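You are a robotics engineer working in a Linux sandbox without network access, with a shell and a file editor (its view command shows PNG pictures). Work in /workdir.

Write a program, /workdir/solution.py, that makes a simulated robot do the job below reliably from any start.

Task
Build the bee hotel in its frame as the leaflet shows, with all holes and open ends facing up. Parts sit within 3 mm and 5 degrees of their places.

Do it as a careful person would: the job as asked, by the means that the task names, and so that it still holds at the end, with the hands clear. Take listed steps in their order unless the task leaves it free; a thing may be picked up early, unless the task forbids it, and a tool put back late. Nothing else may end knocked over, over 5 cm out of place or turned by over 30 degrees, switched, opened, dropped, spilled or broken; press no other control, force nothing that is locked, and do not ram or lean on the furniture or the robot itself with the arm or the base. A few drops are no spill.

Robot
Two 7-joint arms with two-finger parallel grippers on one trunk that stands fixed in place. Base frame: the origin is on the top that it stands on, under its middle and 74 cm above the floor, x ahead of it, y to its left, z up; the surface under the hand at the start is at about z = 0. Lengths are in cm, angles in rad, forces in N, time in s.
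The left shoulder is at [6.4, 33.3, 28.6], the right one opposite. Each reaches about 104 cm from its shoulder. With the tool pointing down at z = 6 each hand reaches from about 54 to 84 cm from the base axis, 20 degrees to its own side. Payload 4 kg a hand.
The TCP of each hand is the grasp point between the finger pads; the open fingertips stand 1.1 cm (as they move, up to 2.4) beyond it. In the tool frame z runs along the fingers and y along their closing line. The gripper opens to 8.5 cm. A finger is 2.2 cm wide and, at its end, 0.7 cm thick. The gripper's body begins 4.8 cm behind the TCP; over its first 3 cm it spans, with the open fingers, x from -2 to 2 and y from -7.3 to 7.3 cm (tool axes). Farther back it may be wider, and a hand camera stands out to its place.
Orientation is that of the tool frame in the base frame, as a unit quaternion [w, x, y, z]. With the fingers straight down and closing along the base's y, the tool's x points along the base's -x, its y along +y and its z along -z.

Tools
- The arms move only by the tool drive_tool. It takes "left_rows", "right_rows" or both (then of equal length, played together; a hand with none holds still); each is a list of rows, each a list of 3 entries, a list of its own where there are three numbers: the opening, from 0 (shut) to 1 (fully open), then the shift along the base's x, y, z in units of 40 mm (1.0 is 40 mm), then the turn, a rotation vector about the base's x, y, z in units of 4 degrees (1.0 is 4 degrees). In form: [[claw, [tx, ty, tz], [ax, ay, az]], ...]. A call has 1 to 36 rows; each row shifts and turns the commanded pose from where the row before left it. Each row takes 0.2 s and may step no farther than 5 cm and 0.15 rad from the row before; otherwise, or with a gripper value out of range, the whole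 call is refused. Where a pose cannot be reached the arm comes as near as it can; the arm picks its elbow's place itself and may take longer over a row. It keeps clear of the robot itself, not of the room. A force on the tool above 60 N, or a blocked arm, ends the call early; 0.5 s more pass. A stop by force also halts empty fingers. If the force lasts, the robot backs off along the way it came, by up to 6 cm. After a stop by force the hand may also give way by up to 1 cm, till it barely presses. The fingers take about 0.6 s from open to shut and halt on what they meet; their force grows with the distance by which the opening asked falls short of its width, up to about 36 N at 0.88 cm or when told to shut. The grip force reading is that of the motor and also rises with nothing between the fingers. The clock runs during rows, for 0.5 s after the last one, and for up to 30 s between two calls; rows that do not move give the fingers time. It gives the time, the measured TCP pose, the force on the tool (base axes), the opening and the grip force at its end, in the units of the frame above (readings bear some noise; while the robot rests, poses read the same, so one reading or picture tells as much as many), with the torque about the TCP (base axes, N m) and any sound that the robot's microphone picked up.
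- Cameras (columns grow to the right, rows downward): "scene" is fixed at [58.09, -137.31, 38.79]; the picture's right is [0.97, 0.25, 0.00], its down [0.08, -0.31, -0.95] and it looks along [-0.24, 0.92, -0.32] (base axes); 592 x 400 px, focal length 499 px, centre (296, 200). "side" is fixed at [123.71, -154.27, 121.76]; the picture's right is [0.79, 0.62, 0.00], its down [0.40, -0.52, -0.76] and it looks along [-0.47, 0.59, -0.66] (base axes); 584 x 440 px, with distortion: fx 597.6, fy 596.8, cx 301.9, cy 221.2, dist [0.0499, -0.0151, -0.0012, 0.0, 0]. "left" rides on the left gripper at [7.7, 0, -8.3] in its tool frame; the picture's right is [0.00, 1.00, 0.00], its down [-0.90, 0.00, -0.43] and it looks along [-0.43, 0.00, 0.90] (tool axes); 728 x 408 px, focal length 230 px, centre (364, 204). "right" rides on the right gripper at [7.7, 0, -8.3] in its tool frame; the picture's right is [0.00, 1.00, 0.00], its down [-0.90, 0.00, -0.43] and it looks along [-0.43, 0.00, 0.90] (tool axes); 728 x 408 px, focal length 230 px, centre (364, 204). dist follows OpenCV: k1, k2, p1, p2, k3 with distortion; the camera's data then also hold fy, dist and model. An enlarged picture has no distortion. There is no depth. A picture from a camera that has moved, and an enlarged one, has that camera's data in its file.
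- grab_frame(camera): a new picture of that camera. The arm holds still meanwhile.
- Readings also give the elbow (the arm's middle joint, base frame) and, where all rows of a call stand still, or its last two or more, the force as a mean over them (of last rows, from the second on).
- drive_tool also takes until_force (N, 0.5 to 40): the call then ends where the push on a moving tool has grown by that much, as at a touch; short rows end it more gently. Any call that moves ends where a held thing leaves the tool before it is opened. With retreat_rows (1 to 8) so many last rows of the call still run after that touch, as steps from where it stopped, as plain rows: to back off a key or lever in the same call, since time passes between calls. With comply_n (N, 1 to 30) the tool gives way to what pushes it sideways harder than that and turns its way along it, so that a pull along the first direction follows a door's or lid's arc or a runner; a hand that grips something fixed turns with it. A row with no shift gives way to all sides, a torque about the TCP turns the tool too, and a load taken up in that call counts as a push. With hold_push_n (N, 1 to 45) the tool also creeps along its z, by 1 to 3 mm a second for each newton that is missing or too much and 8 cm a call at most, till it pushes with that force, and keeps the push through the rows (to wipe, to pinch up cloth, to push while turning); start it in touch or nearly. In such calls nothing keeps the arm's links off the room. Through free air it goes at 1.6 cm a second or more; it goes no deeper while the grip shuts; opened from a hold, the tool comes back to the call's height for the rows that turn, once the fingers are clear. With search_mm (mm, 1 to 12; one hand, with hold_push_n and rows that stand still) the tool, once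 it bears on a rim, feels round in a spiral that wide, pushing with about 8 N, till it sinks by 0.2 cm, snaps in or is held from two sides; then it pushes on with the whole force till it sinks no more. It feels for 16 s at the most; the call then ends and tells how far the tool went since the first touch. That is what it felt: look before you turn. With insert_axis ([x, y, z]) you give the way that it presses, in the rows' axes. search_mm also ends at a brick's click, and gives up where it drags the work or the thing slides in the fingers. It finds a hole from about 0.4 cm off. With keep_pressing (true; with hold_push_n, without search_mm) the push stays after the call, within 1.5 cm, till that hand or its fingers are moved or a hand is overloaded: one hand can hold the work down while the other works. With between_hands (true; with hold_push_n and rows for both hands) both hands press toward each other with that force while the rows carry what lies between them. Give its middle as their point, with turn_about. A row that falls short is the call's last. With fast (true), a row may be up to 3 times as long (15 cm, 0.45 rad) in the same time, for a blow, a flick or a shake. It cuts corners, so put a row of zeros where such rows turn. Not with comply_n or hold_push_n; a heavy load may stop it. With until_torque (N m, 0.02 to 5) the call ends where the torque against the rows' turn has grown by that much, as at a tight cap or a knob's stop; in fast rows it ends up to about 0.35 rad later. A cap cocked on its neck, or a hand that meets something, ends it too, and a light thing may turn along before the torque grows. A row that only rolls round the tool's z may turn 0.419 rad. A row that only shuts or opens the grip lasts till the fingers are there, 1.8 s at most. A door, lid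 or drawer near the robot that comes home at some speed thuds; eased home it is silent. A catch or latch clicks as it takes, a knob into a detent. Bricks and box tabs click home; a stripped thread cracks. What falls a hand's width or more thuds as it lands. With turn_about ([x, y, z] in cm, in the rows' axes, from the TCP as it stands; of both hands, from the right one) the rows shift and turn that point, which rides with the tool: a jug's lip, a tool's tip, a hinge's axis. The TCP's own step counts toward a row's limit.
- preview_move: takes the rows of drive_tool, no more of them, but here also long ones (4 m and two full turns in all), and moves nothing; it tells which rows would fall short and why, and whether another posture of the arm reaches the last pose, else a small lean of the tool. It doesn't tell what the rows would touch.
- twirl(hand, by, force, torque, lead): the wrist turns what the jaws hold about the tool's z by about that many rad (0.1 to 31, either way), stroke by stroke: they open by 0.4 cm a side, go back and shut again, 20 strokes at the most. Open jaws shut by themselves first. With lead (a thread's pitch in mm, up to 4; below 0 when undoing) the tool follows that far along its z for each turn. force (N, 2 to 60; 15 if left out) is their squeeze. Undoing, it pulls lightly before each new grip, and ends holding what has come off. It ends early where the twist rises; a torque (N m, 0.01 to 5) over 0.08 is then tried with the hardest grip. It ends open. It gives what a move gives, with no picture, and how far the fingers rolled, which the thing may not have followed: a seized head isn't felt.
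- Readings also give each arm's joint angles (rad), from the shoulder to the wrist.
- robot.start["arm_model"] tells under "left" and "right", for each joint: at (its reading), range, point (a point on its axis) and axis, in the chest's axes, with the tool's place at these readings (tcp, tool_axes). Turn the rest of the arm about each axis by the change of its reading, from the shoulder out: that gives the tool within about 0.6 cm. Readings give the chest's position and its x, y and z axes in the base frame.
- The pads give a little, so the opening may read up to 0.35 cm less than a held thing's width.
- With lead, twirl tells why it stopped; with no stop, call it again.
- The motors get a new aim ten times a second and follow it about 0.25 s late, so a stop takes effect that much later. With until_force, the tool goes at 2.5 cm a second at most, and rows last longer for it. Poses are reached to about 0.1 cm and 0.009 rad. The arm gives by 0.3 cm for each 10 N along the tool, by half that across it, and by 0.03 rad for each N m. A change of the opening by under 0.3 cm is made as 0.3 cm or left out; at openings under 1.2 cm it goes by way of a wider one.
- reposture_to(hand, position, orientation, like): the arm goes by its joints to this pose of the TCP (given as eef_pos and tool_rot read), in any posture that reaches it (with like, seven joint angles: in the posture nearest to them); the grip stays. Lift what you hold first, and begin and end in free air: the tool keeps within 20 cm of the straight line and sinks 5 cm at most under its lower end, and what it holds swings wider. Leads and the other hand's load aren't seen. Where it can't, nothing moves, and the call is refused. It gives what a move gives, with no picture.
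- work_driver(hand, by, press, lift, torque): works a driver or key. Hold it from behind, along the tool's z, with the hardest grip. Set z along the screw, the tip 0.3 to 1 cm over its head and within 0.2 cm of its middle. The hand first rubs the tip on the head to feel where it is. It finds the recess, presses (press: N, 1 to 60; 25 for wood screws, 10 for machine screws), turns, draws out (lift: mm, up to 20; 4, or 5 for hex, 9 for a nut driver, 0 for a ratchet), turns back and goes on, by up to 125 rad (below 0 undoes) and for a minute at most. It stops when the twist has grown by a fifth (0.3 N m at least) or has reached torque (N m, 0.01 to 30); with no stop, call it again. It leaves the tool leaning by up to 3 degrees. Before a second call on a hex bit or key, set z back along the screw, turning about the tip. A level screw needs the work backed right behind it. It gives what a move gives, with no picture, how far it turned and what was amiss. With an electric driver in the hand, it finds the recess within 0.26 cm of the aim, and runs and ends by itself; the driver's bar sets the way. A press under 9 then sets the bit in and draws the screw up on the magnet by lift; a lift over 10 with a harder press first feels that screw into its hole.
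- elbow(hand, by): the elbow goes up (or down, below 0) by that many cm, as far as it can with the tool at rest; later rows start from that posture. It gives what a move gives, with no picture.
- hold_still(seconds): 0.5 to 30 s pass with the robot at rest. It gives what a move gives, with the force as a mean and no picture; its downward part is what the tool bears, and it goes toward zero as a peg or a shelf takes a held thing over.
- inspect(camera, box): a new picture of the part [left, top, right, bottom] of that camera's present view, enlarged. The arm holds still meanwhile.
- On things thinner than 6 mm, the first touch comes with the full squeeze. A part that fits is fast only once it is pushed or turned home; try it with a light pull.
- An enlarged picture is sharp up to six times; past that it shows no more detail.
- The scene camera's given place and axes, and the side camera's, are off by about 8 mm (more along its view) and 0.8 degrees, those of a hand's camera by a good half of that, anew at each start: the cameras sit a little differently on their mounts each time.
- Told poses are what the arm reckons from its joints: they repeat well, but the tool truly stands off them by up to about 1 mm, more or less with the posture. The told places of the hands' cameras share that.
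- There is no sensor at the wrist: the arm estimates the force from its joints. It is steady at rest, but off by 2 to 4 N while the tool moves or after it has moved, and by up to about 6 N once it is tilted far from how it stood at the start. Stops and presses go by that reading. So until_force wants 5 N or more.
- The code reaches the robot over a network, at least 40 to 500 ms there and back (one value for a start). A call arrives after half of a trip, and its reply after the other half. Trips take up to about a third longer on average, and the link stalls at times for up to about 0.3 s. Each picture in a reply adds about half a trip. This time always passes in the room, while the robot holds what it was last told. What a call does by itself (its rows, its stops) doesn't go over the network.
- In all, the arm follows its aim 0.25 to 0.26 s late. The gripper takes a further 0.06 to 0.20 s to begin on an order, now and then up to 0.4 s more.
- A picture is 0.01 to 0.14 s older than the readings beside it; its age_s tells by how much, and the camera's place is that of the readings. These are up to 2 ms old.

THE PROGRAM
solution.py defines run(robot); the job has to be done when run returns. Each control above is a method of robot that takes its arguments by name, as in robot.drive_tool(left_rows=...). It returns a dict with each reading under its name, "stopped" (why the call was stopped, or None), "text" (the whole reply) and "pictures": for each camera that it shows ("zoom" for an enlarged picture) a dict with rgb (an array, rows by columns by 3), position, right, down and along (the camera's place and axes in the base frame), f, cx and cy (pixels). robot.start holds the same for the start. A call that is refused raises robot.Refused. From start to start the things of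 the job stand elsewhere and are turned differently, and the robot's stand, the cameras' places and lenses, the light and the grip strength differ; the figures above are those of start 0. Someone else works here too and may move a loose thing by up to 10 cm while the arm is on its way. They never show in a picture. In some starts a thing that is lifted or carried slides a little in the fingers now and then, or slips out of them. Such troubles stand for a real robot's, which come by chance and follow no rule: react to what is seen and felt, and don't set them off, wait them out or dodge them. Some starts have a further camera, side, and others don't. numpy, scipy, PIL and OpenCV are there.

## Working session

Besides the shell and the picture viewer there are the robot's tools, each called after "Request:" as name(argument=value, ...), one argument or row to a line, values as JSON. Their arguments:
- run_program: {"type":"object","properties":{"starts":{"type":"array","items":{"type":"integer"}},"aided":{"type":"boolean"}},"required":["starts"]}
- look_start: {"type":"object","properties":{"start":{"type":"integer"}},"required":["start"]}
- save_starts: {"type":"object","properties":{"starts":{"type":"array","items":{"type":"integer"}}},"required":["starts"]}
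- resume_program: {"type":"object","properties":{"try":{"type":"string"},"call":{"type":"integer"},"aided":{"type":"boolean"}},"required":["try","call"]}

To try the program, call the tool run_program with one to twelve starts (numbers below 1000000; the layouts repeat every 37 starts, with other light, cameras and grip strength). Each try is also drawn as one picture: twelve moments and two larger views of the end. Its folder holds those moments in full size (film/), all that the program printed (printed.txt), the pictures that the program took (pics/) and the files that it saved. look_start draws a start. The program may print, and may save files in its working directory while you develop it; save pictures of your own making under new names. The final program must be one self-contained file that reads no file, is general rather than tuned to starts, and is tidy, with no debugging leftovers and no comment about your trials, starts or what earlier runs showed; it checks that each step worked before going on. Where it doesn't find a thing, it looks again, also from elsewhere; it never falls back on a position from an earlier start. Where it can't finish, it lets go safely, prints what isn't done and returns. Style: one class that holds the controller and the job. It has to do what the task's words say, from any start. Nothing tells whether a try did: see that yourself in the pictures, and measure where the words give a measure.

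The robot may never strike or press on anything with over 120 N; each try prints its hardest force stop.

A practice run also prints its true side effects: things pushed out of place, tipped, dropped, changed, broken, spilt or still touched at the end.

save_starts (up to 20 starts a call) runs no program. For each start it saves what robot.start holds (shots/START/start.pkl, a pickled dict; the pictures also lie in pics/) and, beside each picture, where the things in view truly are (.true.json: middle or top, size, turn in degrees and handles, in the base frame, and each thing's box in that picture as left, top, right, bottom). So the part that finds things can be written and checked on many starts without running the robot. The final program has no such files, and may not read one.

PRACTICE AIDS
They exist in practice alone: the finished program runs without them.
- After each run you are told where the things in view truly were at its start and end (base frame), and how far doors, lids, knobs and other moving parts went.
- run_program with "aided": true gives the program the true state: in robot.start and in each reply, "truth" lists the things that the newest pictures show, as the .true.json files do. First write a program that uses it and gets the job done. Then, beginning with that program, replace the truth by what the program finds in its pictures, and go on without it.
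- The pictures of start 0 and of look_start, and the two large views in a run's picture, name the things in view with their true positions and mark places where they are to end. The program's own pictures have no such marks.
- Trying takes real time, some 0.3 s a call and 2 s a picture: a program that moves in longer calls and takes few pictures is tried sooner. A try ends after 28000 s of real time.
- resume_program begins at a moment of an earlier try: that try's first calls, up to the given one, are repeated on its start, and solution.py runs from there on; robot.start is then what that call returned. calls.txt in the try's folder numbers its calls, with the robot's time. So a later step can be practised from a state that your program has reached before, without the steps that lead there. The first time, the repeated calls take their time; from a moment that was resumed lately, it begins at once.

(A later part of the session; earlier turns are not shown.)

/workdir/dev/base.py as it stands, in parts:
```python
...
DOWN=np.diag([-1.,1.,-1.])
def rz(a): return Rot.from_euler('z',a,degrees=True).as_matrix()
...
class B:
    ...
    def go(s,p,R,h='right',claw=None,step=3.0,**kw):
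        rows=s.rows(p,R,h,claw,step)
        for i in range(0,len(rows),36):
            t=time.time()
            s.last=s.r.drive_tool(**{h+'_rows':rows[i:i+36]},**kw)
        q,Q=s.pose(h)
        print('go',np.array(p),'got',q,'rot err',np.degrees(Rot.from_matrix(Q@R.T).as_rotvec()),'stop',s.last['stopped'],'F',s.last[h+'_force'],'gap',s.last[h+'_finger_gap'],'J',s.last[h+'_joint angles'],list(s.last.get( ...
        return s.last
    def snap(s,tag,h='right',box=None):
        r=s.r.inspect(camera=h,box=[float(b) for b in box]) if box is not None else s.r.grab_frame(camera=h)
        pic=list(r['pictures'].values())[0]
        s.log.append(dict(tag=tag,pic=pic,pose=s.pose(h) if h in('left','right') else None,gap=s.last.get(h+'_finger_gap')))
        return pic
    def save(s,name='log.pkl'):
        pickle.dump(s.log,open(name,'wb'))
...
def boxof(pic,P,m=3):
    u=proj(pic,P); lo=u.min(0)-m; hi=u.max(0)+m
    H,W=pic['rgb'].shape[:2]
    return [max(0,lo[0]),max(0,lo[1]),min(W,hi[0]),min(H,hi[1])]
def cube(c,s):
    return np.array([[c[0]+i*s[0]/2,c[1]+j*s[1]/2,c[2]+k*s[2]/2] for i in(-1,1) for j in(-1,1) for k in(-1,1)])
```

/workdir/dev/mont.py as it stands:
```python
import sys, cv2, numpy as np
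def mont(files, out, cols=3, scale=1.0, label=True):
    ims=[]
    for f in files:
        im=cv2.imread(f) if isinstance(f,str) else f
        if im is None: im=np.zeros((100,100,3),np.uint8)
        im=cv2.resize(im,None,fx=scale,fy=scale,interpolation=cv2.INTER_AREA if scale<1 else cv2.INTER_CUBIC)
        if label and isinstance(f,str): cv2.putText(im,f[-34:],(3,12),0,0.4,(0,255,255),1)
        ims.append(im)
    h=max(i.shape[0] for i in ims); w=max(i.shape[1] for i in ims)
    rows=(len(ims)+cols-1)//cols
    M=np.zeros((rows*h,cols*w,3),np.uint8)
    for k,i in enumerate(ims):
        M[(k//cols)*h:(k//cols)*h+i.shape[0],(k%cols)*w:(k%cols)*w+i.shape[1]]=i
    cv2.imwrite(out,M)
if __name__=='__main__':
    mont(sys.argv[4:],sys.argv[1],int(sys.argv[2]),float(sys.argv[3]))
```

View /workdir/dev/m1.png

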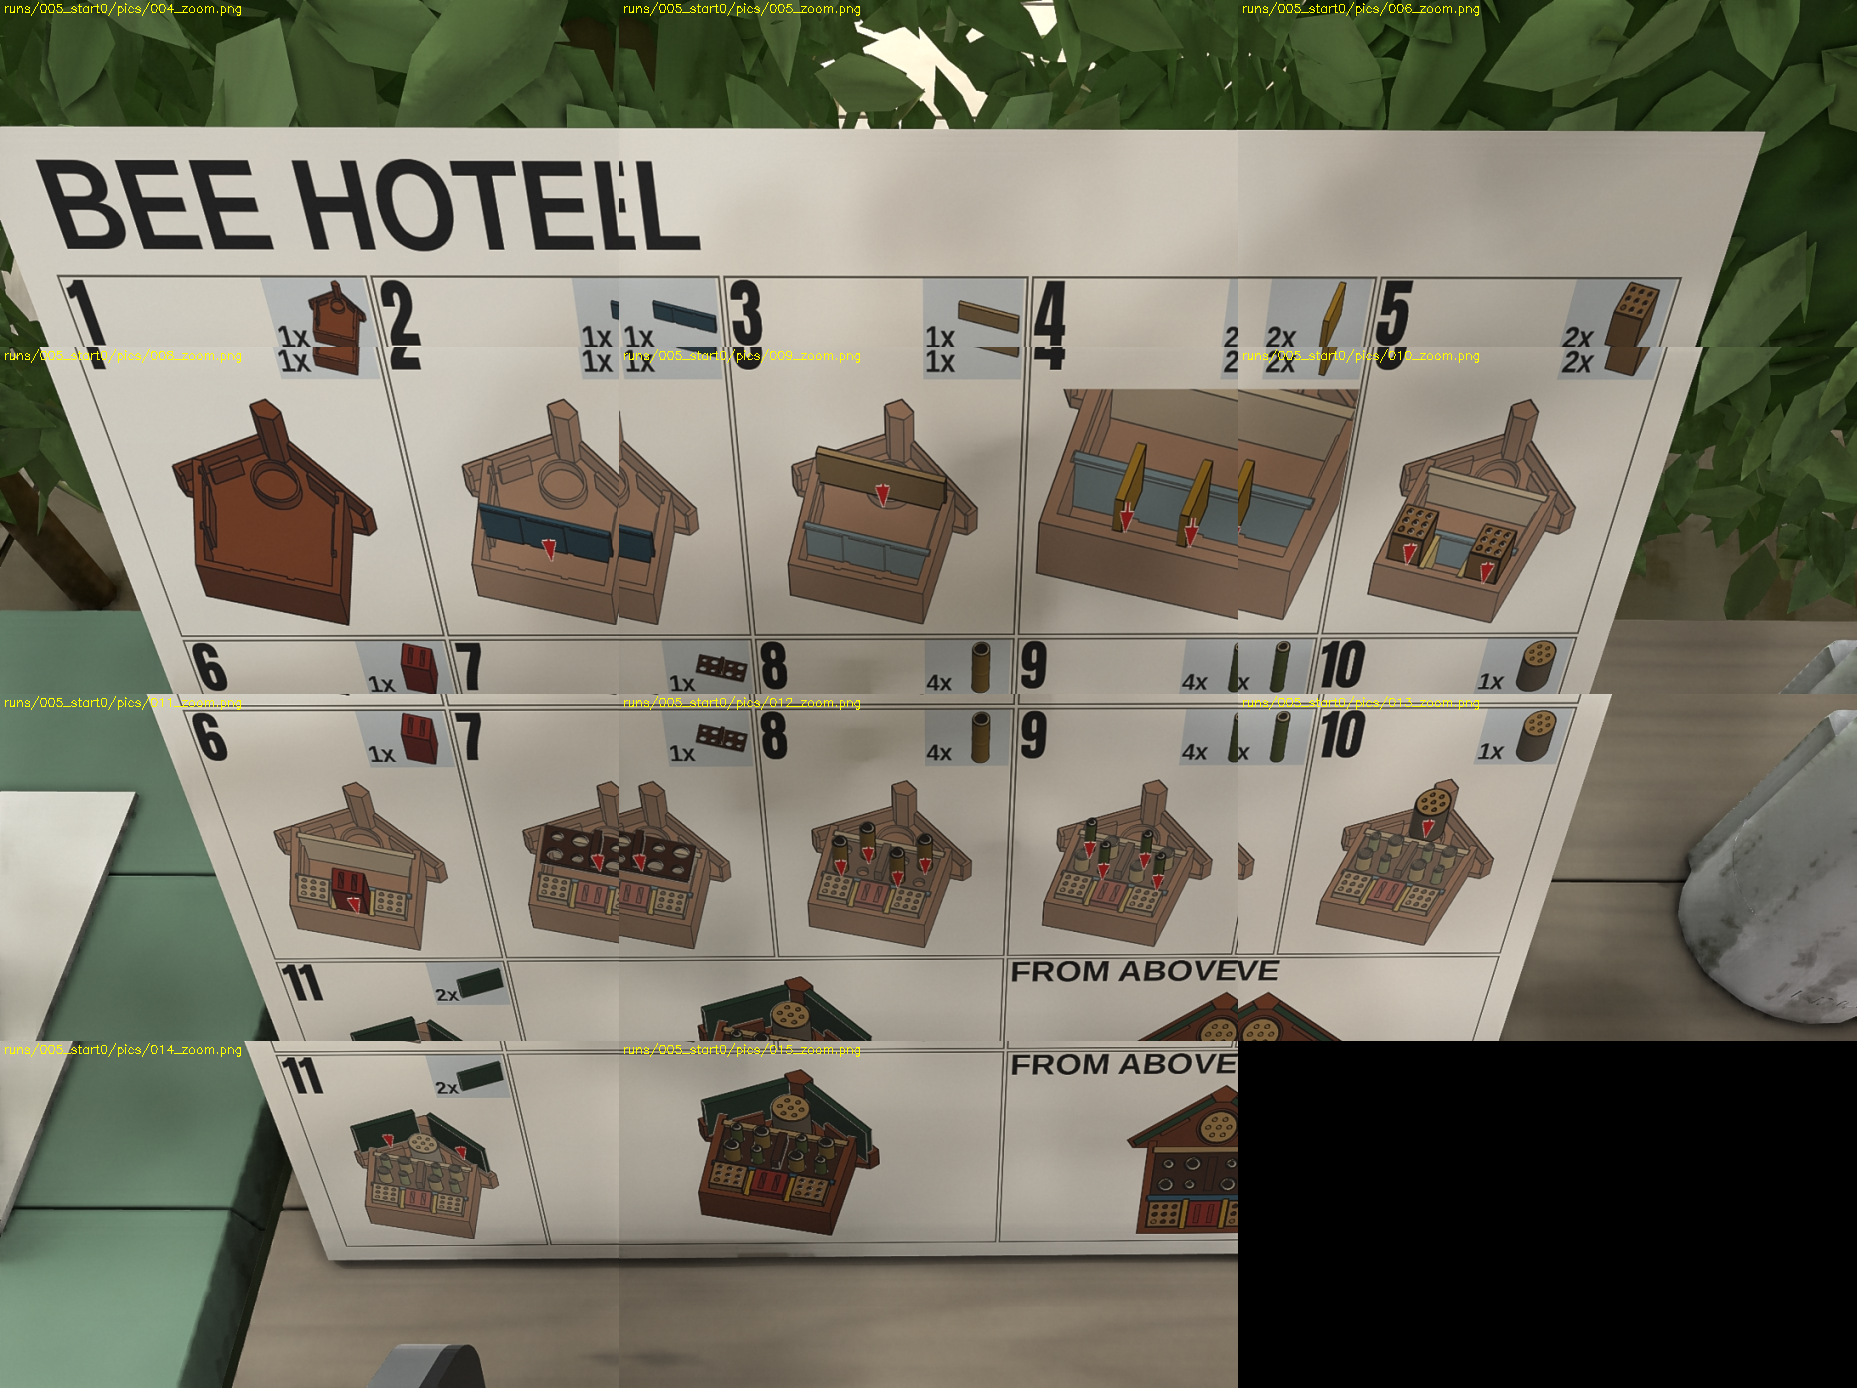

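View /workdir/dev/m2.png

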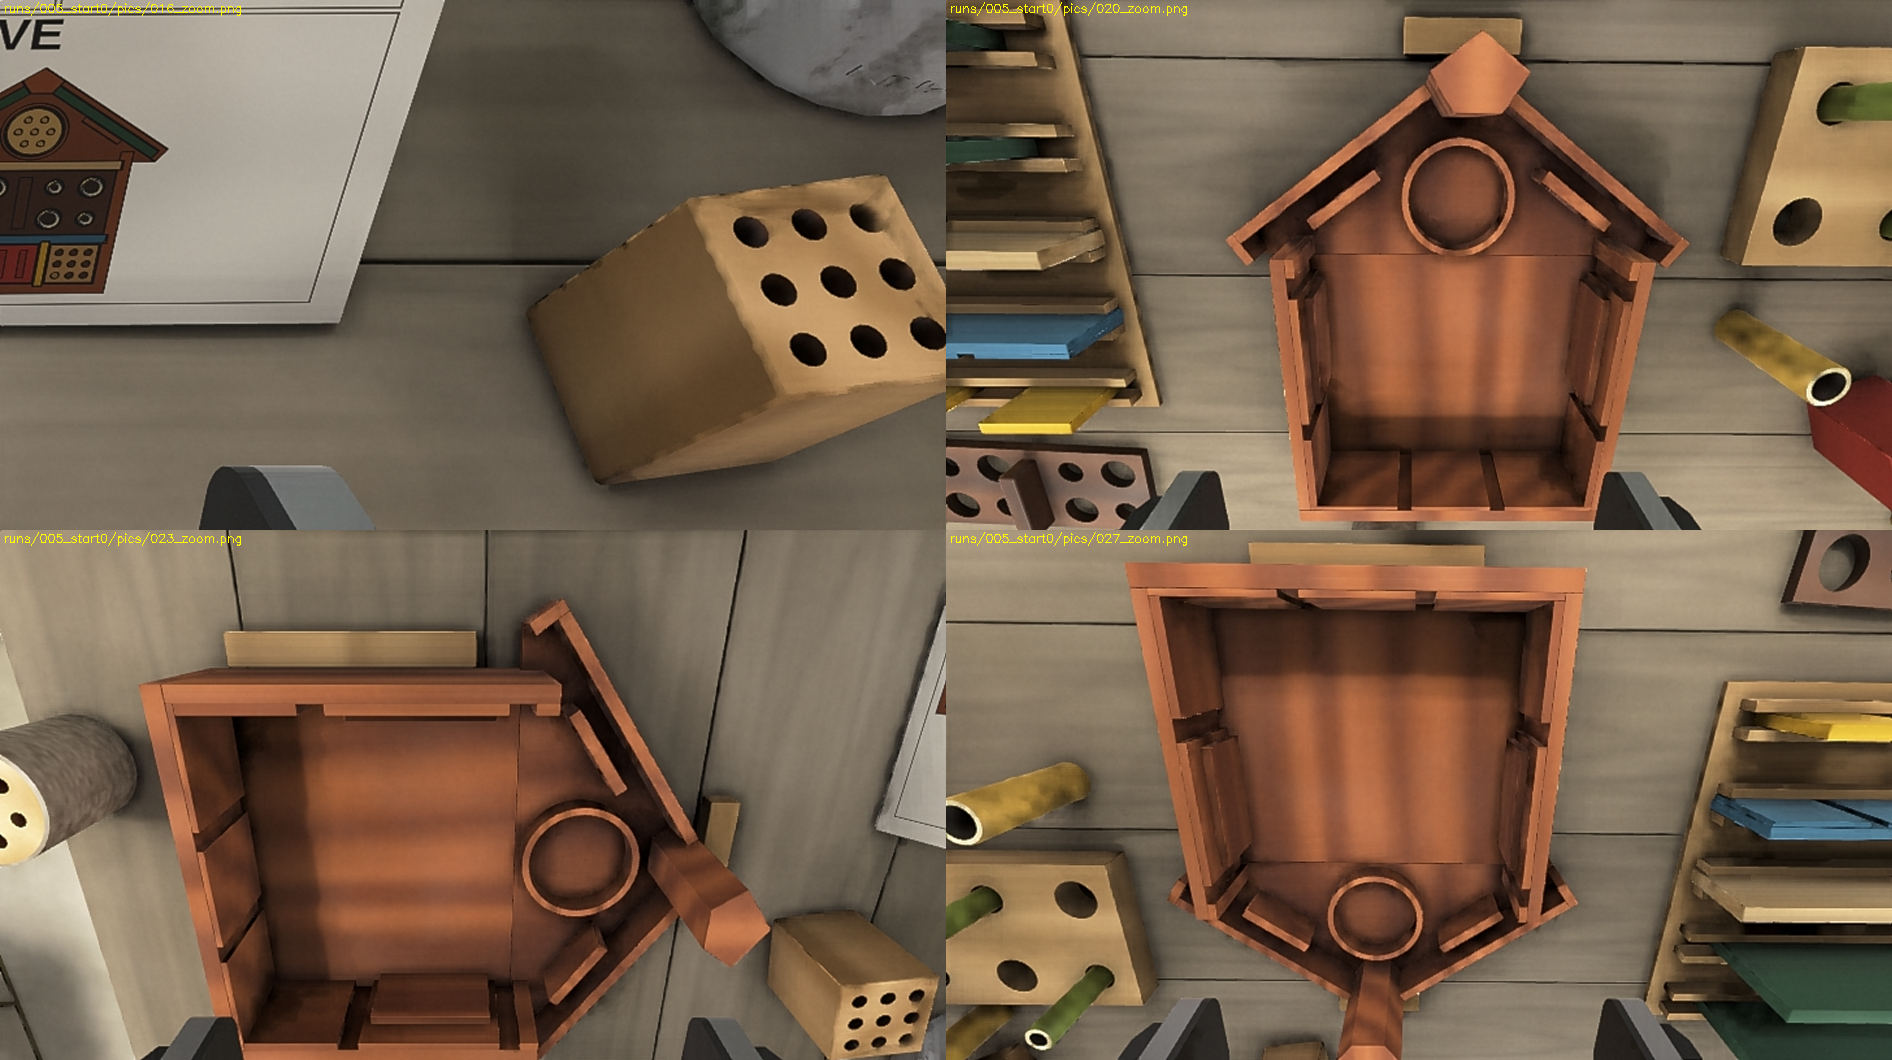

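```bash
cd /workdir; cat dev/base.py > solution.py; cat >> solution.py <<'EOF'
def run(robot):
    b=B(robot)
    def view(tag,cam,yaw,boxes):
        R=rz(yaw)@DOWN
        pos=np.array(cam,float)-R@np.array([7.7,0,-8.3])
        b.go(pos,R); 
        p=b.snap(tag)
        for k,(c,s) in enumerate(boxes):
            b.snap(f'{tag}z{k}',box=boxof(p,cube(c,s)))
    W=([40,-51.5,3],[29,25,6])
    view('a',[39,-51.5,30],0,[W,([45,-59.5,5],[12,6,4]),([45,-43.5,5],[12,6,4]),([37,-59.5,4],[9,8,5]),([37,-43.5,4],[9,8,5]),([50,-51.5,4],[5,18,6])])
    # small step tests
    for d in ([0,0,0],[0.05,0,0],[0.05,0,0],[0.05,0,0],[-0.05,0,0],[-0.05,0,0],[0,0.05,0],[0,0.05,0],[0,-0.05,0],[0,0,-0.05],[0,0,0.05],[0,0,0],[0,0,0]):
        b.last=robot.drive_tool(right_rows=[[1,[x/4 for x in d],[0,0,0]]])
        print(d,b.last['right_eef_pos'],b.last['right_tool_rot'],b.last['right_force'],b.last['t'])
    view('b',[40,-60,30],90,[W,([41,-60,5],[18,4,4]),([41,-43,4],[18,4,6]),([32,-56,2],[10,13,4]),([32,-46,2],[10,13,4])])
    view('c',[51,-51.5,30],180,[W,([51,-51.5,4],[5,18,6]),([31,-51.5,2],[10,25,4])])
    view('d',[40,-43,30],270,[W,([41,-43,5],[18,4,4]),([41,-60,4],[18,4,6])])
    view('e',[45,-79,30],180,[([37,-79,4],[26,20,8]),([41.5,-79,4],[3,19,6]),([46.5,-79,4],[3,19,6])])
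    view('f',[57,-79,28],180,[([55.7,-80,2],[9,18,4]),([41.5,-79,4],[3,19,6]),([46.5,-79,4],[3,19,6])])
    view('g',[48,-64,28],270,[([55.7,-80,2],[9,18,4]),([41.5,-79,4],[14,19,6]),([29,-79,4],[10,19,9])])
    view('h',[29,-51.5,30],0,[W,([31,-51.5,2],[10,25,4]),([58,-49,4],[8,8,9])])
    b.save()
EOF
```

```text
(no output)
```

Request:
run_program(
  starts=[0],
)

```text
start 0: the program ran to its end; ended at 55 s after 58 calls; force stops 0; side effects: none; picture: runs/006_start0/film.png
truly, at the start (base frame, cm): grooved shelf board middle [41.5, -79.0, 3.6], turned 90.0 degrees; plain shelf board middle [36.5, -79.0, 3.6], turned 90.0 degrees; divider board middle [46.5, -83.7, 3.6], turned 90.0 degrees; drilled block middle [17.6, -18.2, 3.7], turned 24.0 degrees; roof board middle [31.5, -79.0, 5.0], turned 90.0 degrees; divider board middle [46.5, -74.3, 3.6], turned 90.0 degrees; drilled block middle [18.5, -42.2, 3.7], turned -82.0 degrees; roof board middle [26.5, -79.0, 5.0], turned 90.0 degrees; lacewing block middle [49.0, -19.5, 3.7], turned -154.0 degrees; cane plate middle [55.7, -80.1, 1.7], turned 87.0 degrees; thick bamboo cane middle [42.2, -29.8, 4.5], turned -79.0 degrees; thin bamboo cane middle [29.0, -29.5, 4.5], turned 90.0 degrees; thin bamboo cane middle [35.0, -23.7, 4.5], turned 90.0 degrees; thick bamboo cane middle [24.3, -19.0, 4.5], turned -38.0 degrees; thick bamboo cane middle [58.9, -10.7, 4.5], turned 53.0 degrees; thin bamboo cane middle [29.0, -17.9, 4.5], turned 90.0 degrees
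truly, at the end (base frame, cm): grooved shelf board middle [41.5, -79.0, 3.6], turned 90.0 degrees; plain shelf board middle [36.5, -79.0, 3.6], turned 90.0 degrees; divider board middle [46.5, -83.7, 3.6], turned 90.0 degrees; drilled block middle [17.6, -18.2, 3.7], turned 24.0 degrees; roof board middle [31.5, -79.0, 5.0], turned 90.0 degrees; divider board middle [46.5, -74.3, 3.6], turned 90.0 degrees; drilled block middle [18.5, -42.2, 3.7], turned -82.0 degrees; roof board middle [26.5, -79.0, 5.0], turned 90.0 degrees; lacewing block middle [49.0, -19.5, 3.7], turned -154.0 degrees; cane plate middle [55.7, -80.1, 1.7], turned 87.0 degrees; thick bamboo cane middle [42.2, -29.8, 4.5], turned -79.0 degrees; thin bamboo cane middle [29.0, -29.5, 4.5], turned 90.0 degrees; thin bamboo cane middle [35.0, -23.7, 4.5], turned 90.0 degrees; thick bamboo cane middle [24.3, -19.0, 4.5], turned -38.0 degrees; thick bamboo cane middle [58.9, -10.7, 4.5], turned 53.0 degrees; thin bamboo cane middle [29.0, -17.9, 4.5], turned 90.0 degrees
0.115] stop None F [-0.1, -3.3, -1.9] gap 8.53 J [-0.169, 0.422, 0.374, 1.646, -0.166, 1.105, -2.555] [] t 1.9 1.2
[0, 0, 0] [46.7, -51.53, 21.67] [0.001, 0.0, 1.0, 0.0] [-0.3, -3.2, -2.4] 6.3
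[0.05, 0, 0] [46.71, -51.53, 21.67] [0.001, 0.0, 1.0, 0.0] [-0.4, -3.1, -2.4] 7.3
[0.05, 0, 0] [46.82, -51.53, 21.68] [0.001, 0.0, 1.0, 0.0] [-0.3, -3.1, -2.2] 8.3
[0.05, 0, 0] [46.81, -51.53, 21.68] [0.001, 0.0, 1.0, 0.0] [-0.3, -3.1, -2.2] 9.3
[-0.05, 0, 0] [46.81, -51.53, 21.68] [0.001, 0.0, 1.0, 0.0] [-0.4, -3.1, -2.2] 10.3
[-0.05, 0, 0] [46.81, -51.53, 21.68] [0.001, 0.0, 1.0, 0.0] [-0.4, -3.0, -2.2] 11.3
[0, 0.05, 0] [46.77, -51.42, 21.64] [0.0, 0.0, 1.0, 0.0] [-0.3, -3.8, -2.5] 12.3
[0, 0.05, 0] [46.77, -51.43, 21.65] [0.001, 0.0, 1.0, 0.0] [-0.3, -3.8, -2.5] 13.3
[0, -0.05, 0] [46.77, -51.42, 21.65] [0.001, 0.0, 1.0, 0.0] [-0.3, -3.8, -2.5] 14.3
[0, 0, -0.05] [46.77, -51.42, 21.65] [0.001, 0.0, 1.0, 0.0] [-0.4, -3.8, -2.5] 15.4
[0, 0, 0.05] [46.77, -51.43, 21.65] [0.001, 0.0, 1.0, 0.0] [-0.3, -3.8, -2.5] 16.4
[0, 0, 0] [46.77, -51.42, 21.65] [0.001, 0.0, 1.0, 0.0] [-0.3, -3.8, -2.5] 17.4
[0, 0, 0] [46.77, -51.42, 21.65] [0.001, 0.0, 1.0, 0.0] [-0.3, -3.7, -2.5] 18.4
go [ 40.  -52.3  21.7] got [ 39.98 -52.37  21.72] rot err [-0.324 -0.324 -0.162] stop None F [1.5, -0.3, -1.8] gap 8.53 J [-0.454, 0.286, 0.086, 1.829, -0.026, 1.019, -1.025] [] t 21.8 2.6
go [ 43.3 -51.5  21.7] got [ 43.41 -51.41  21.72] rot err [-0.458  0.115  0.344] stop None F [-0.9, -2.8, -1.4] gap 8.53 J [-0.649, 0.363, -0.265, 1.733, 0.117, 1.058, 0.349] [] t 28.1 3.8
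go [ 40.  -50.7  21.7] got [ 39.98 -50.79  21.67] rot err [-0.162  0.162 -0.162] stop None F [-0.3, -1.5, -1.0] gap 8.53 J [-0.96, 0.347, -0.63, 1.824, 0.241, 1.047, 1.805] [] t 33.4 3.0
go [ 37.3 -79.   21.7] got [ 37.28 -79.08  21.72] rot err [ 0.344 -0.344 -0.344] stop None F [-1.1, -3.9, -1.8] gap 8.53 J [-1.065, 0.667, -0.161, 1.208, 0.096, 1.278, 0.906] [] t 38.8 3.3
go [ 49.3 -79.   19.7] got [ 49.24 -78.86  19.63] rot err [-0.344  0.229  0.344] stop None F [-0.6, -3.9, -1.6] gap 8.53 J [-0.866, 0.871, -0.134, 0.874, 0.112, 1.401, 0.764] [] t 42.6 1.7
go [ 48.  -71.7  19.7] got [ 47.94 -71.76  19.83] rot err [ 0.162 -0.     0.324] stop None F [0.8, -3.4, -0.9] gap 8.53 J [-0.99, 0.761, -0.494, 1.171, 0.347, 1.292, 2.093] [] t 48.0 3.5
go [ 36.7 -51.5  21.7] got [ 36.77 -51.49  21.64] rot err [ 0.    -0.344 -0.458] stop None F [-1.7, -4.2, -0.4] gap 8.53 J [-1.44, 0.546, -1.306, 1.894, 0.579, 1.154, 3.056] [] t 53.3 3.4
```

```bash
cd /workdir; cat > dev/lg.py <<'EOF'
import pickle, sys, cv2, numpy as np
sys.path.insert(0,'/workdir/dev')
from mont import mont
def load(run):
    import glob
    d=glob.glob(f'/workdir/runs/{run}_*')[0]
    return {e['tag']:e for e in pickle.load(open(d+'/log.pkl','rb'))}
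def show(L,tags,out='/workdir/dev/m1.png',cols=2,scale=1.3):
    ims=[]
    for t in tags:
        im=L[t]['pic']['rgb'][:,:,::-1].copy(); cv2.putText(im,t,(3,14),0,0.5,(0,255,255),1); ims.append(im)
    mont(ims,out,cols,scale)
if __name__=='__main__':
    L=load(sys.argv[1]); show(L,sys.argv[5:],sys.argv[2],int(sys.argv[3]),float(sys.argv[4]))
EOF
python3 dev/lg.py 006 dev/m1.png 2 1.25 az1 az2 az3 az4 cz1 cz2; python3 dev/lg.py 006 dev/m2.png 2 1.25 bz1 bz2 bz3 bz4 dz1 hz1
```

```text
(no output)
```

View /workdir/dev/m1.png

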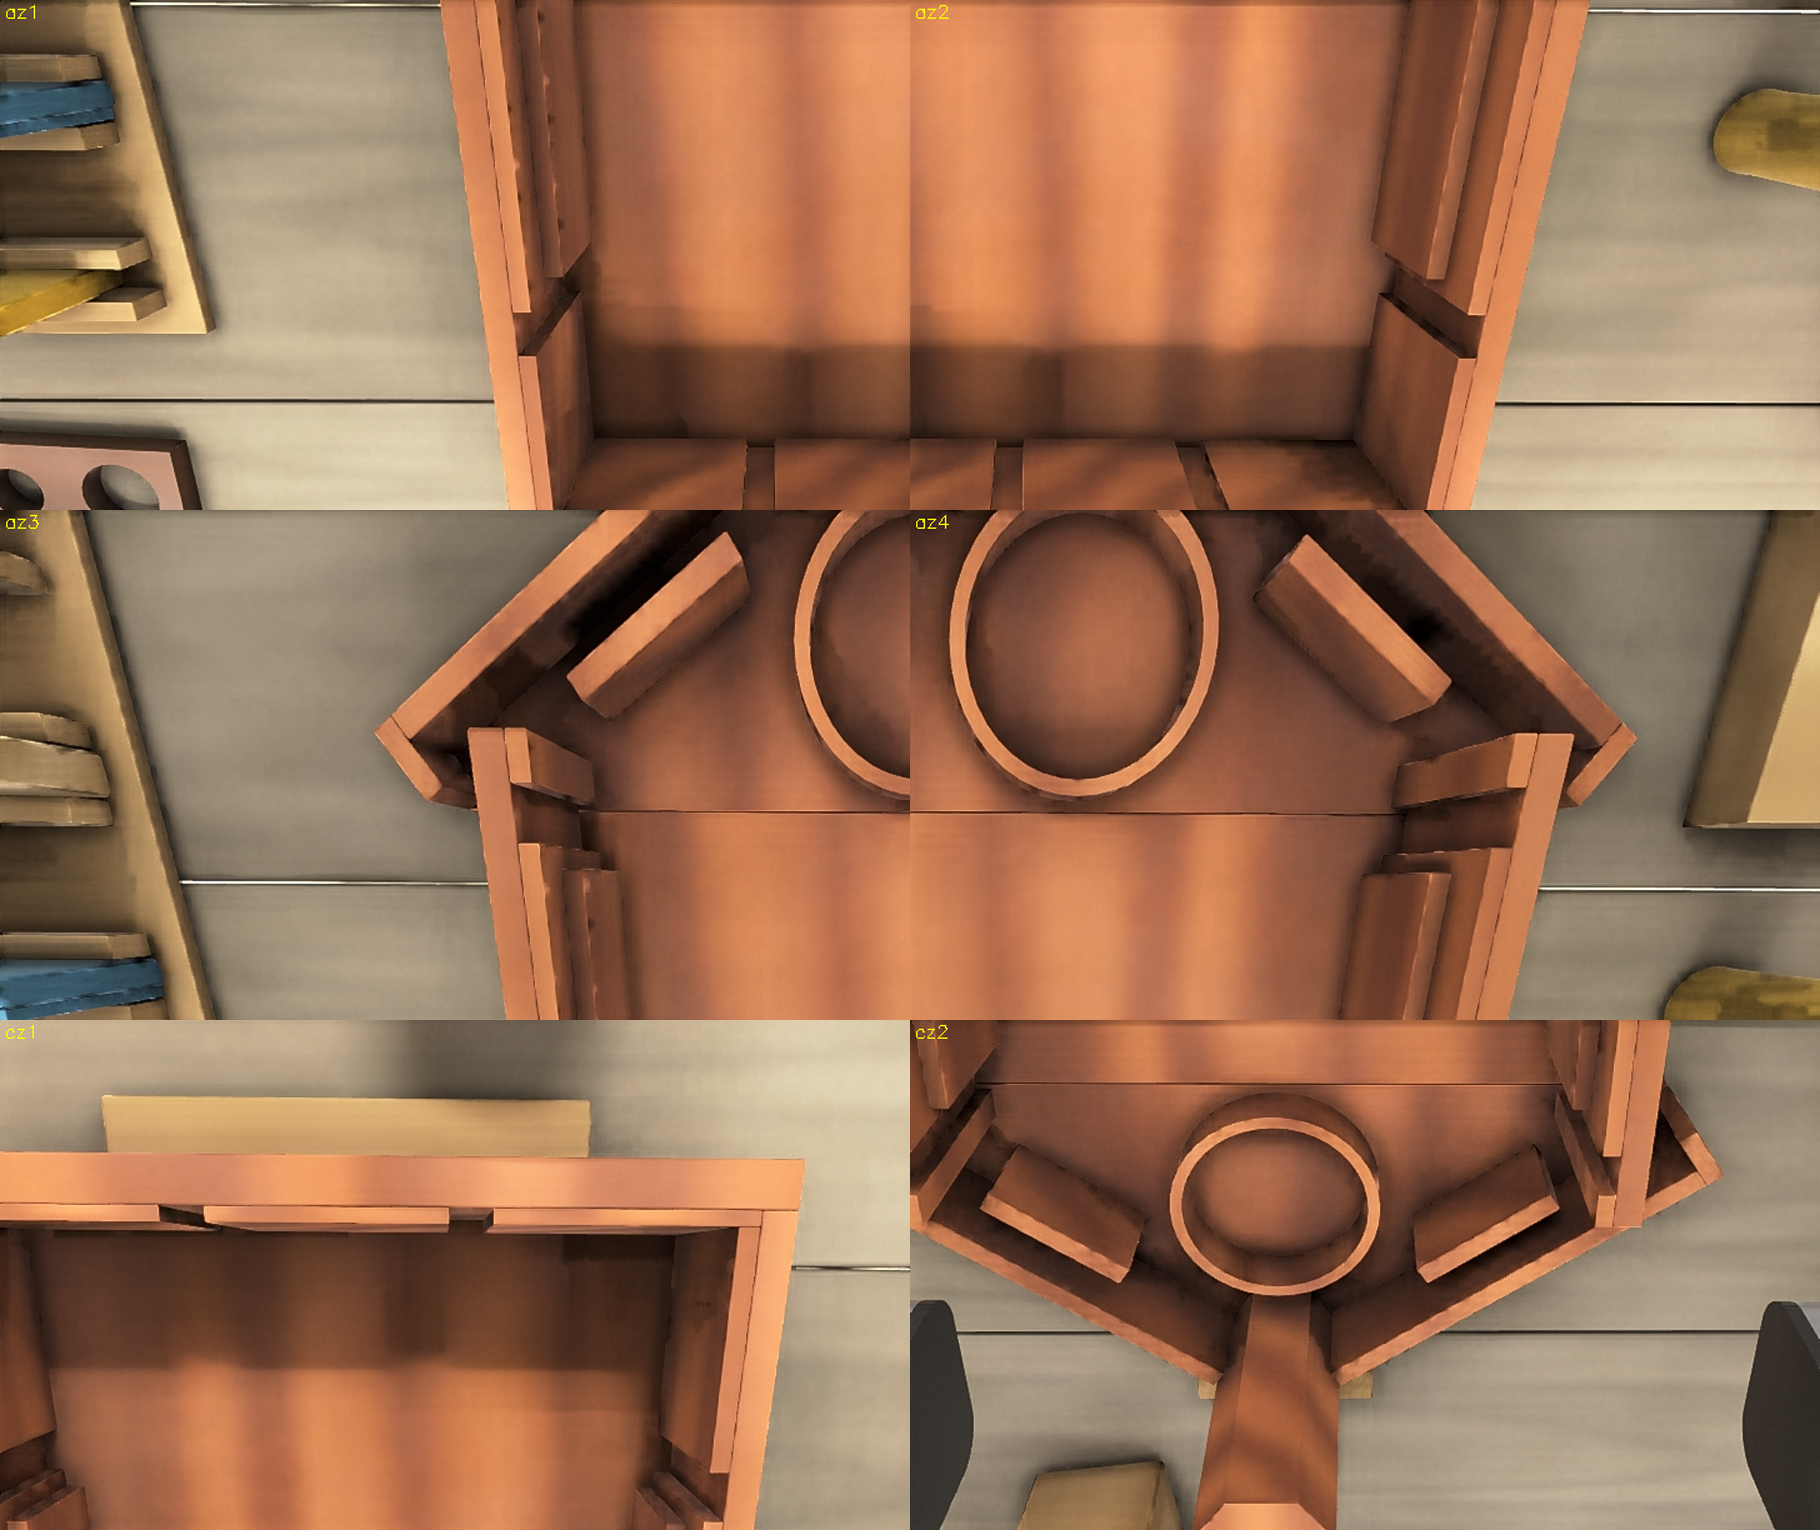

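View /workdir/dev/m2.png

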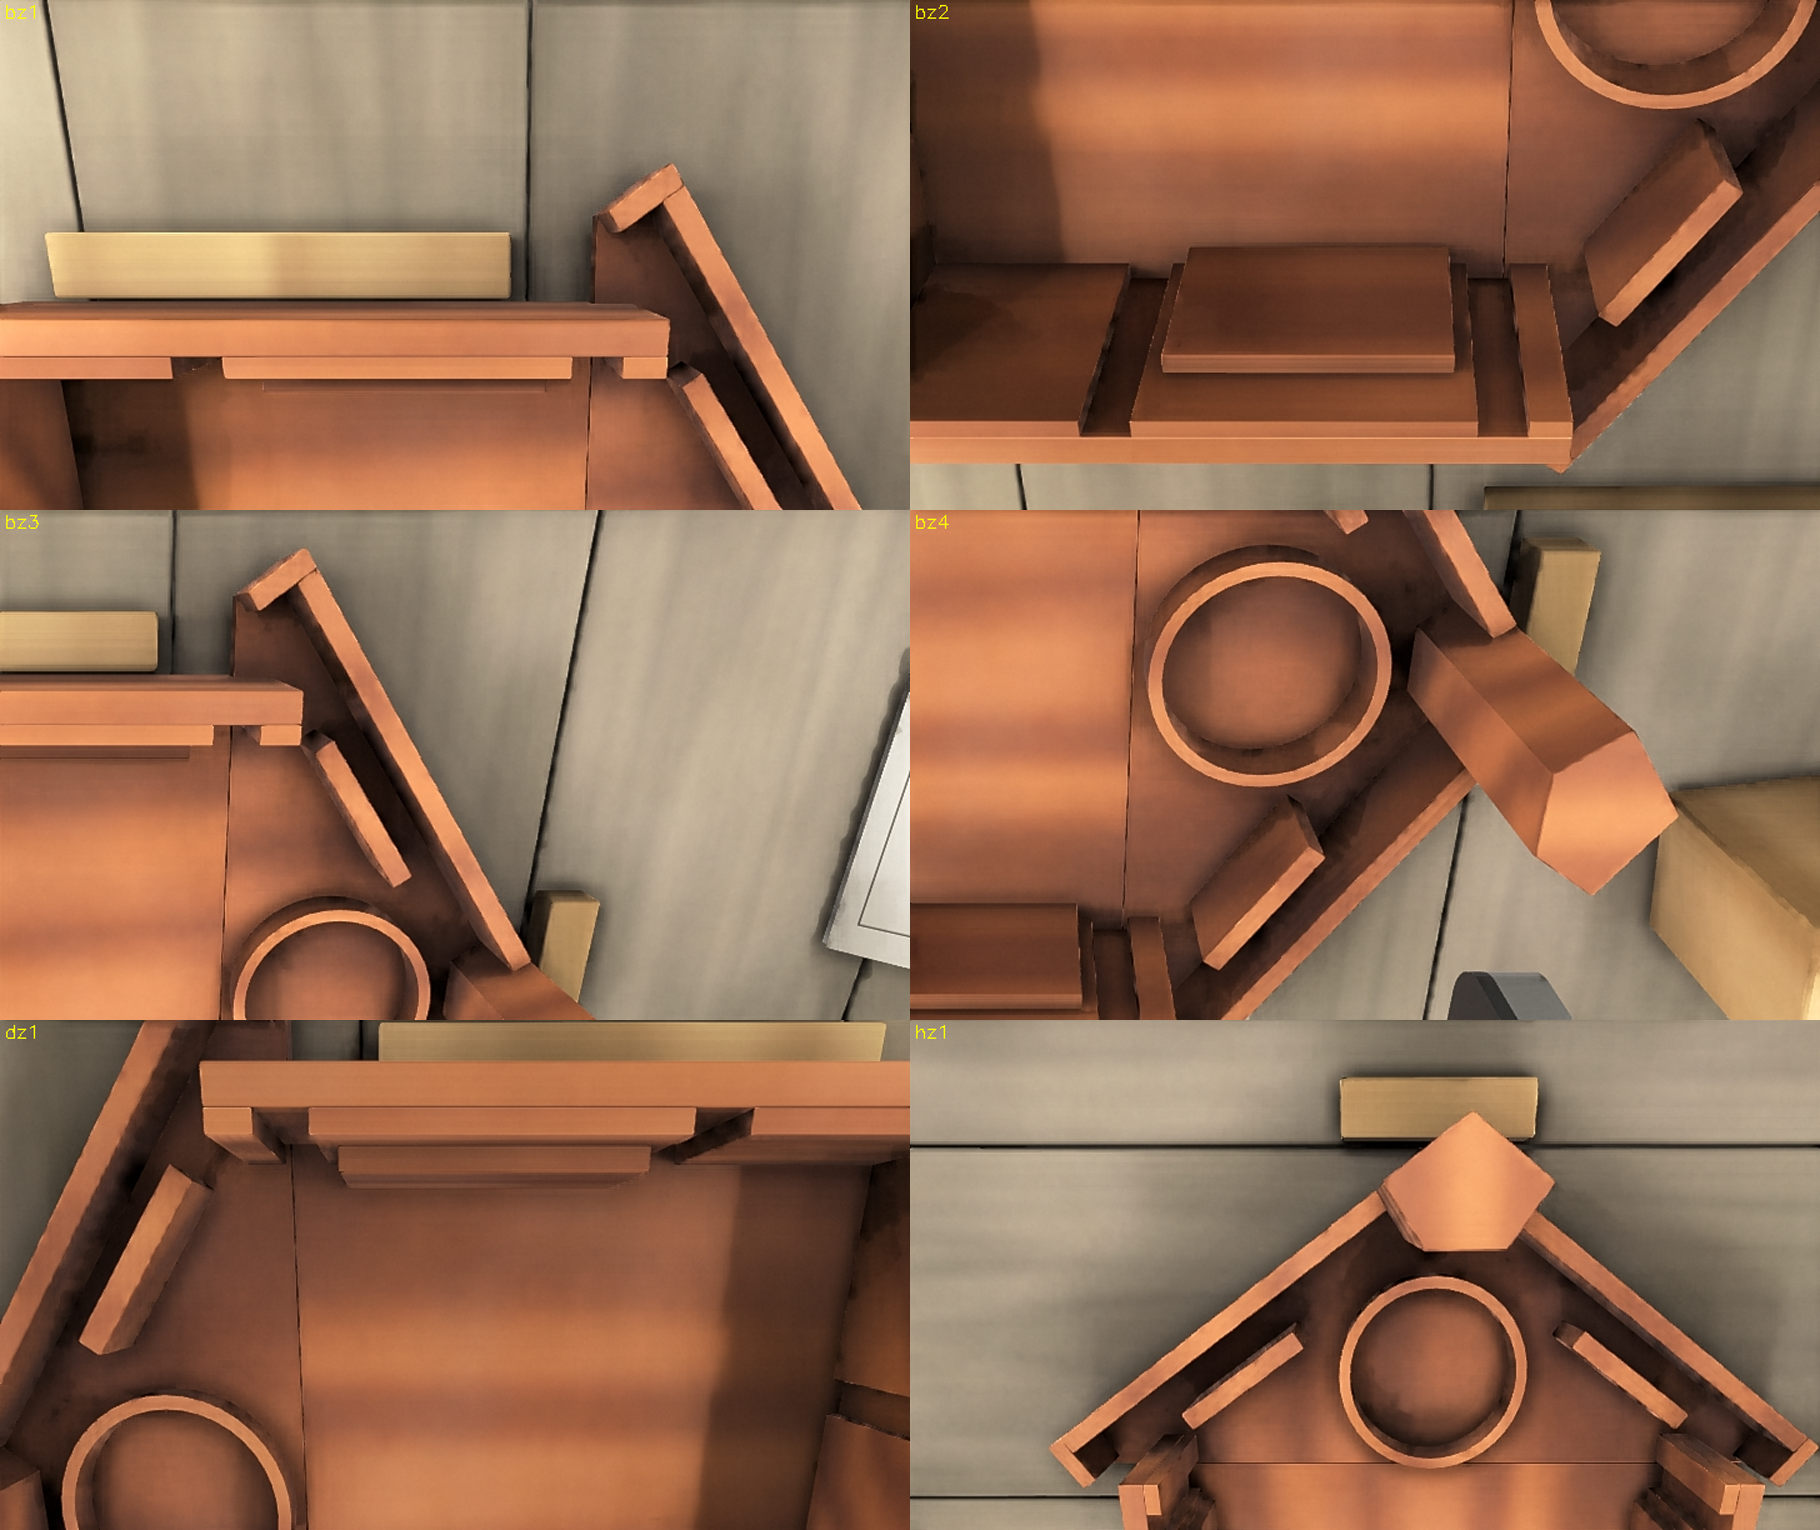

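```bash
cd /workdir; python3 dev/lg.py 006 dev/m1.png 2 1.25 ez0 ez1 fz0 fz1 gz0 gz1 gz2 hz2
```

```text
(no output)
```

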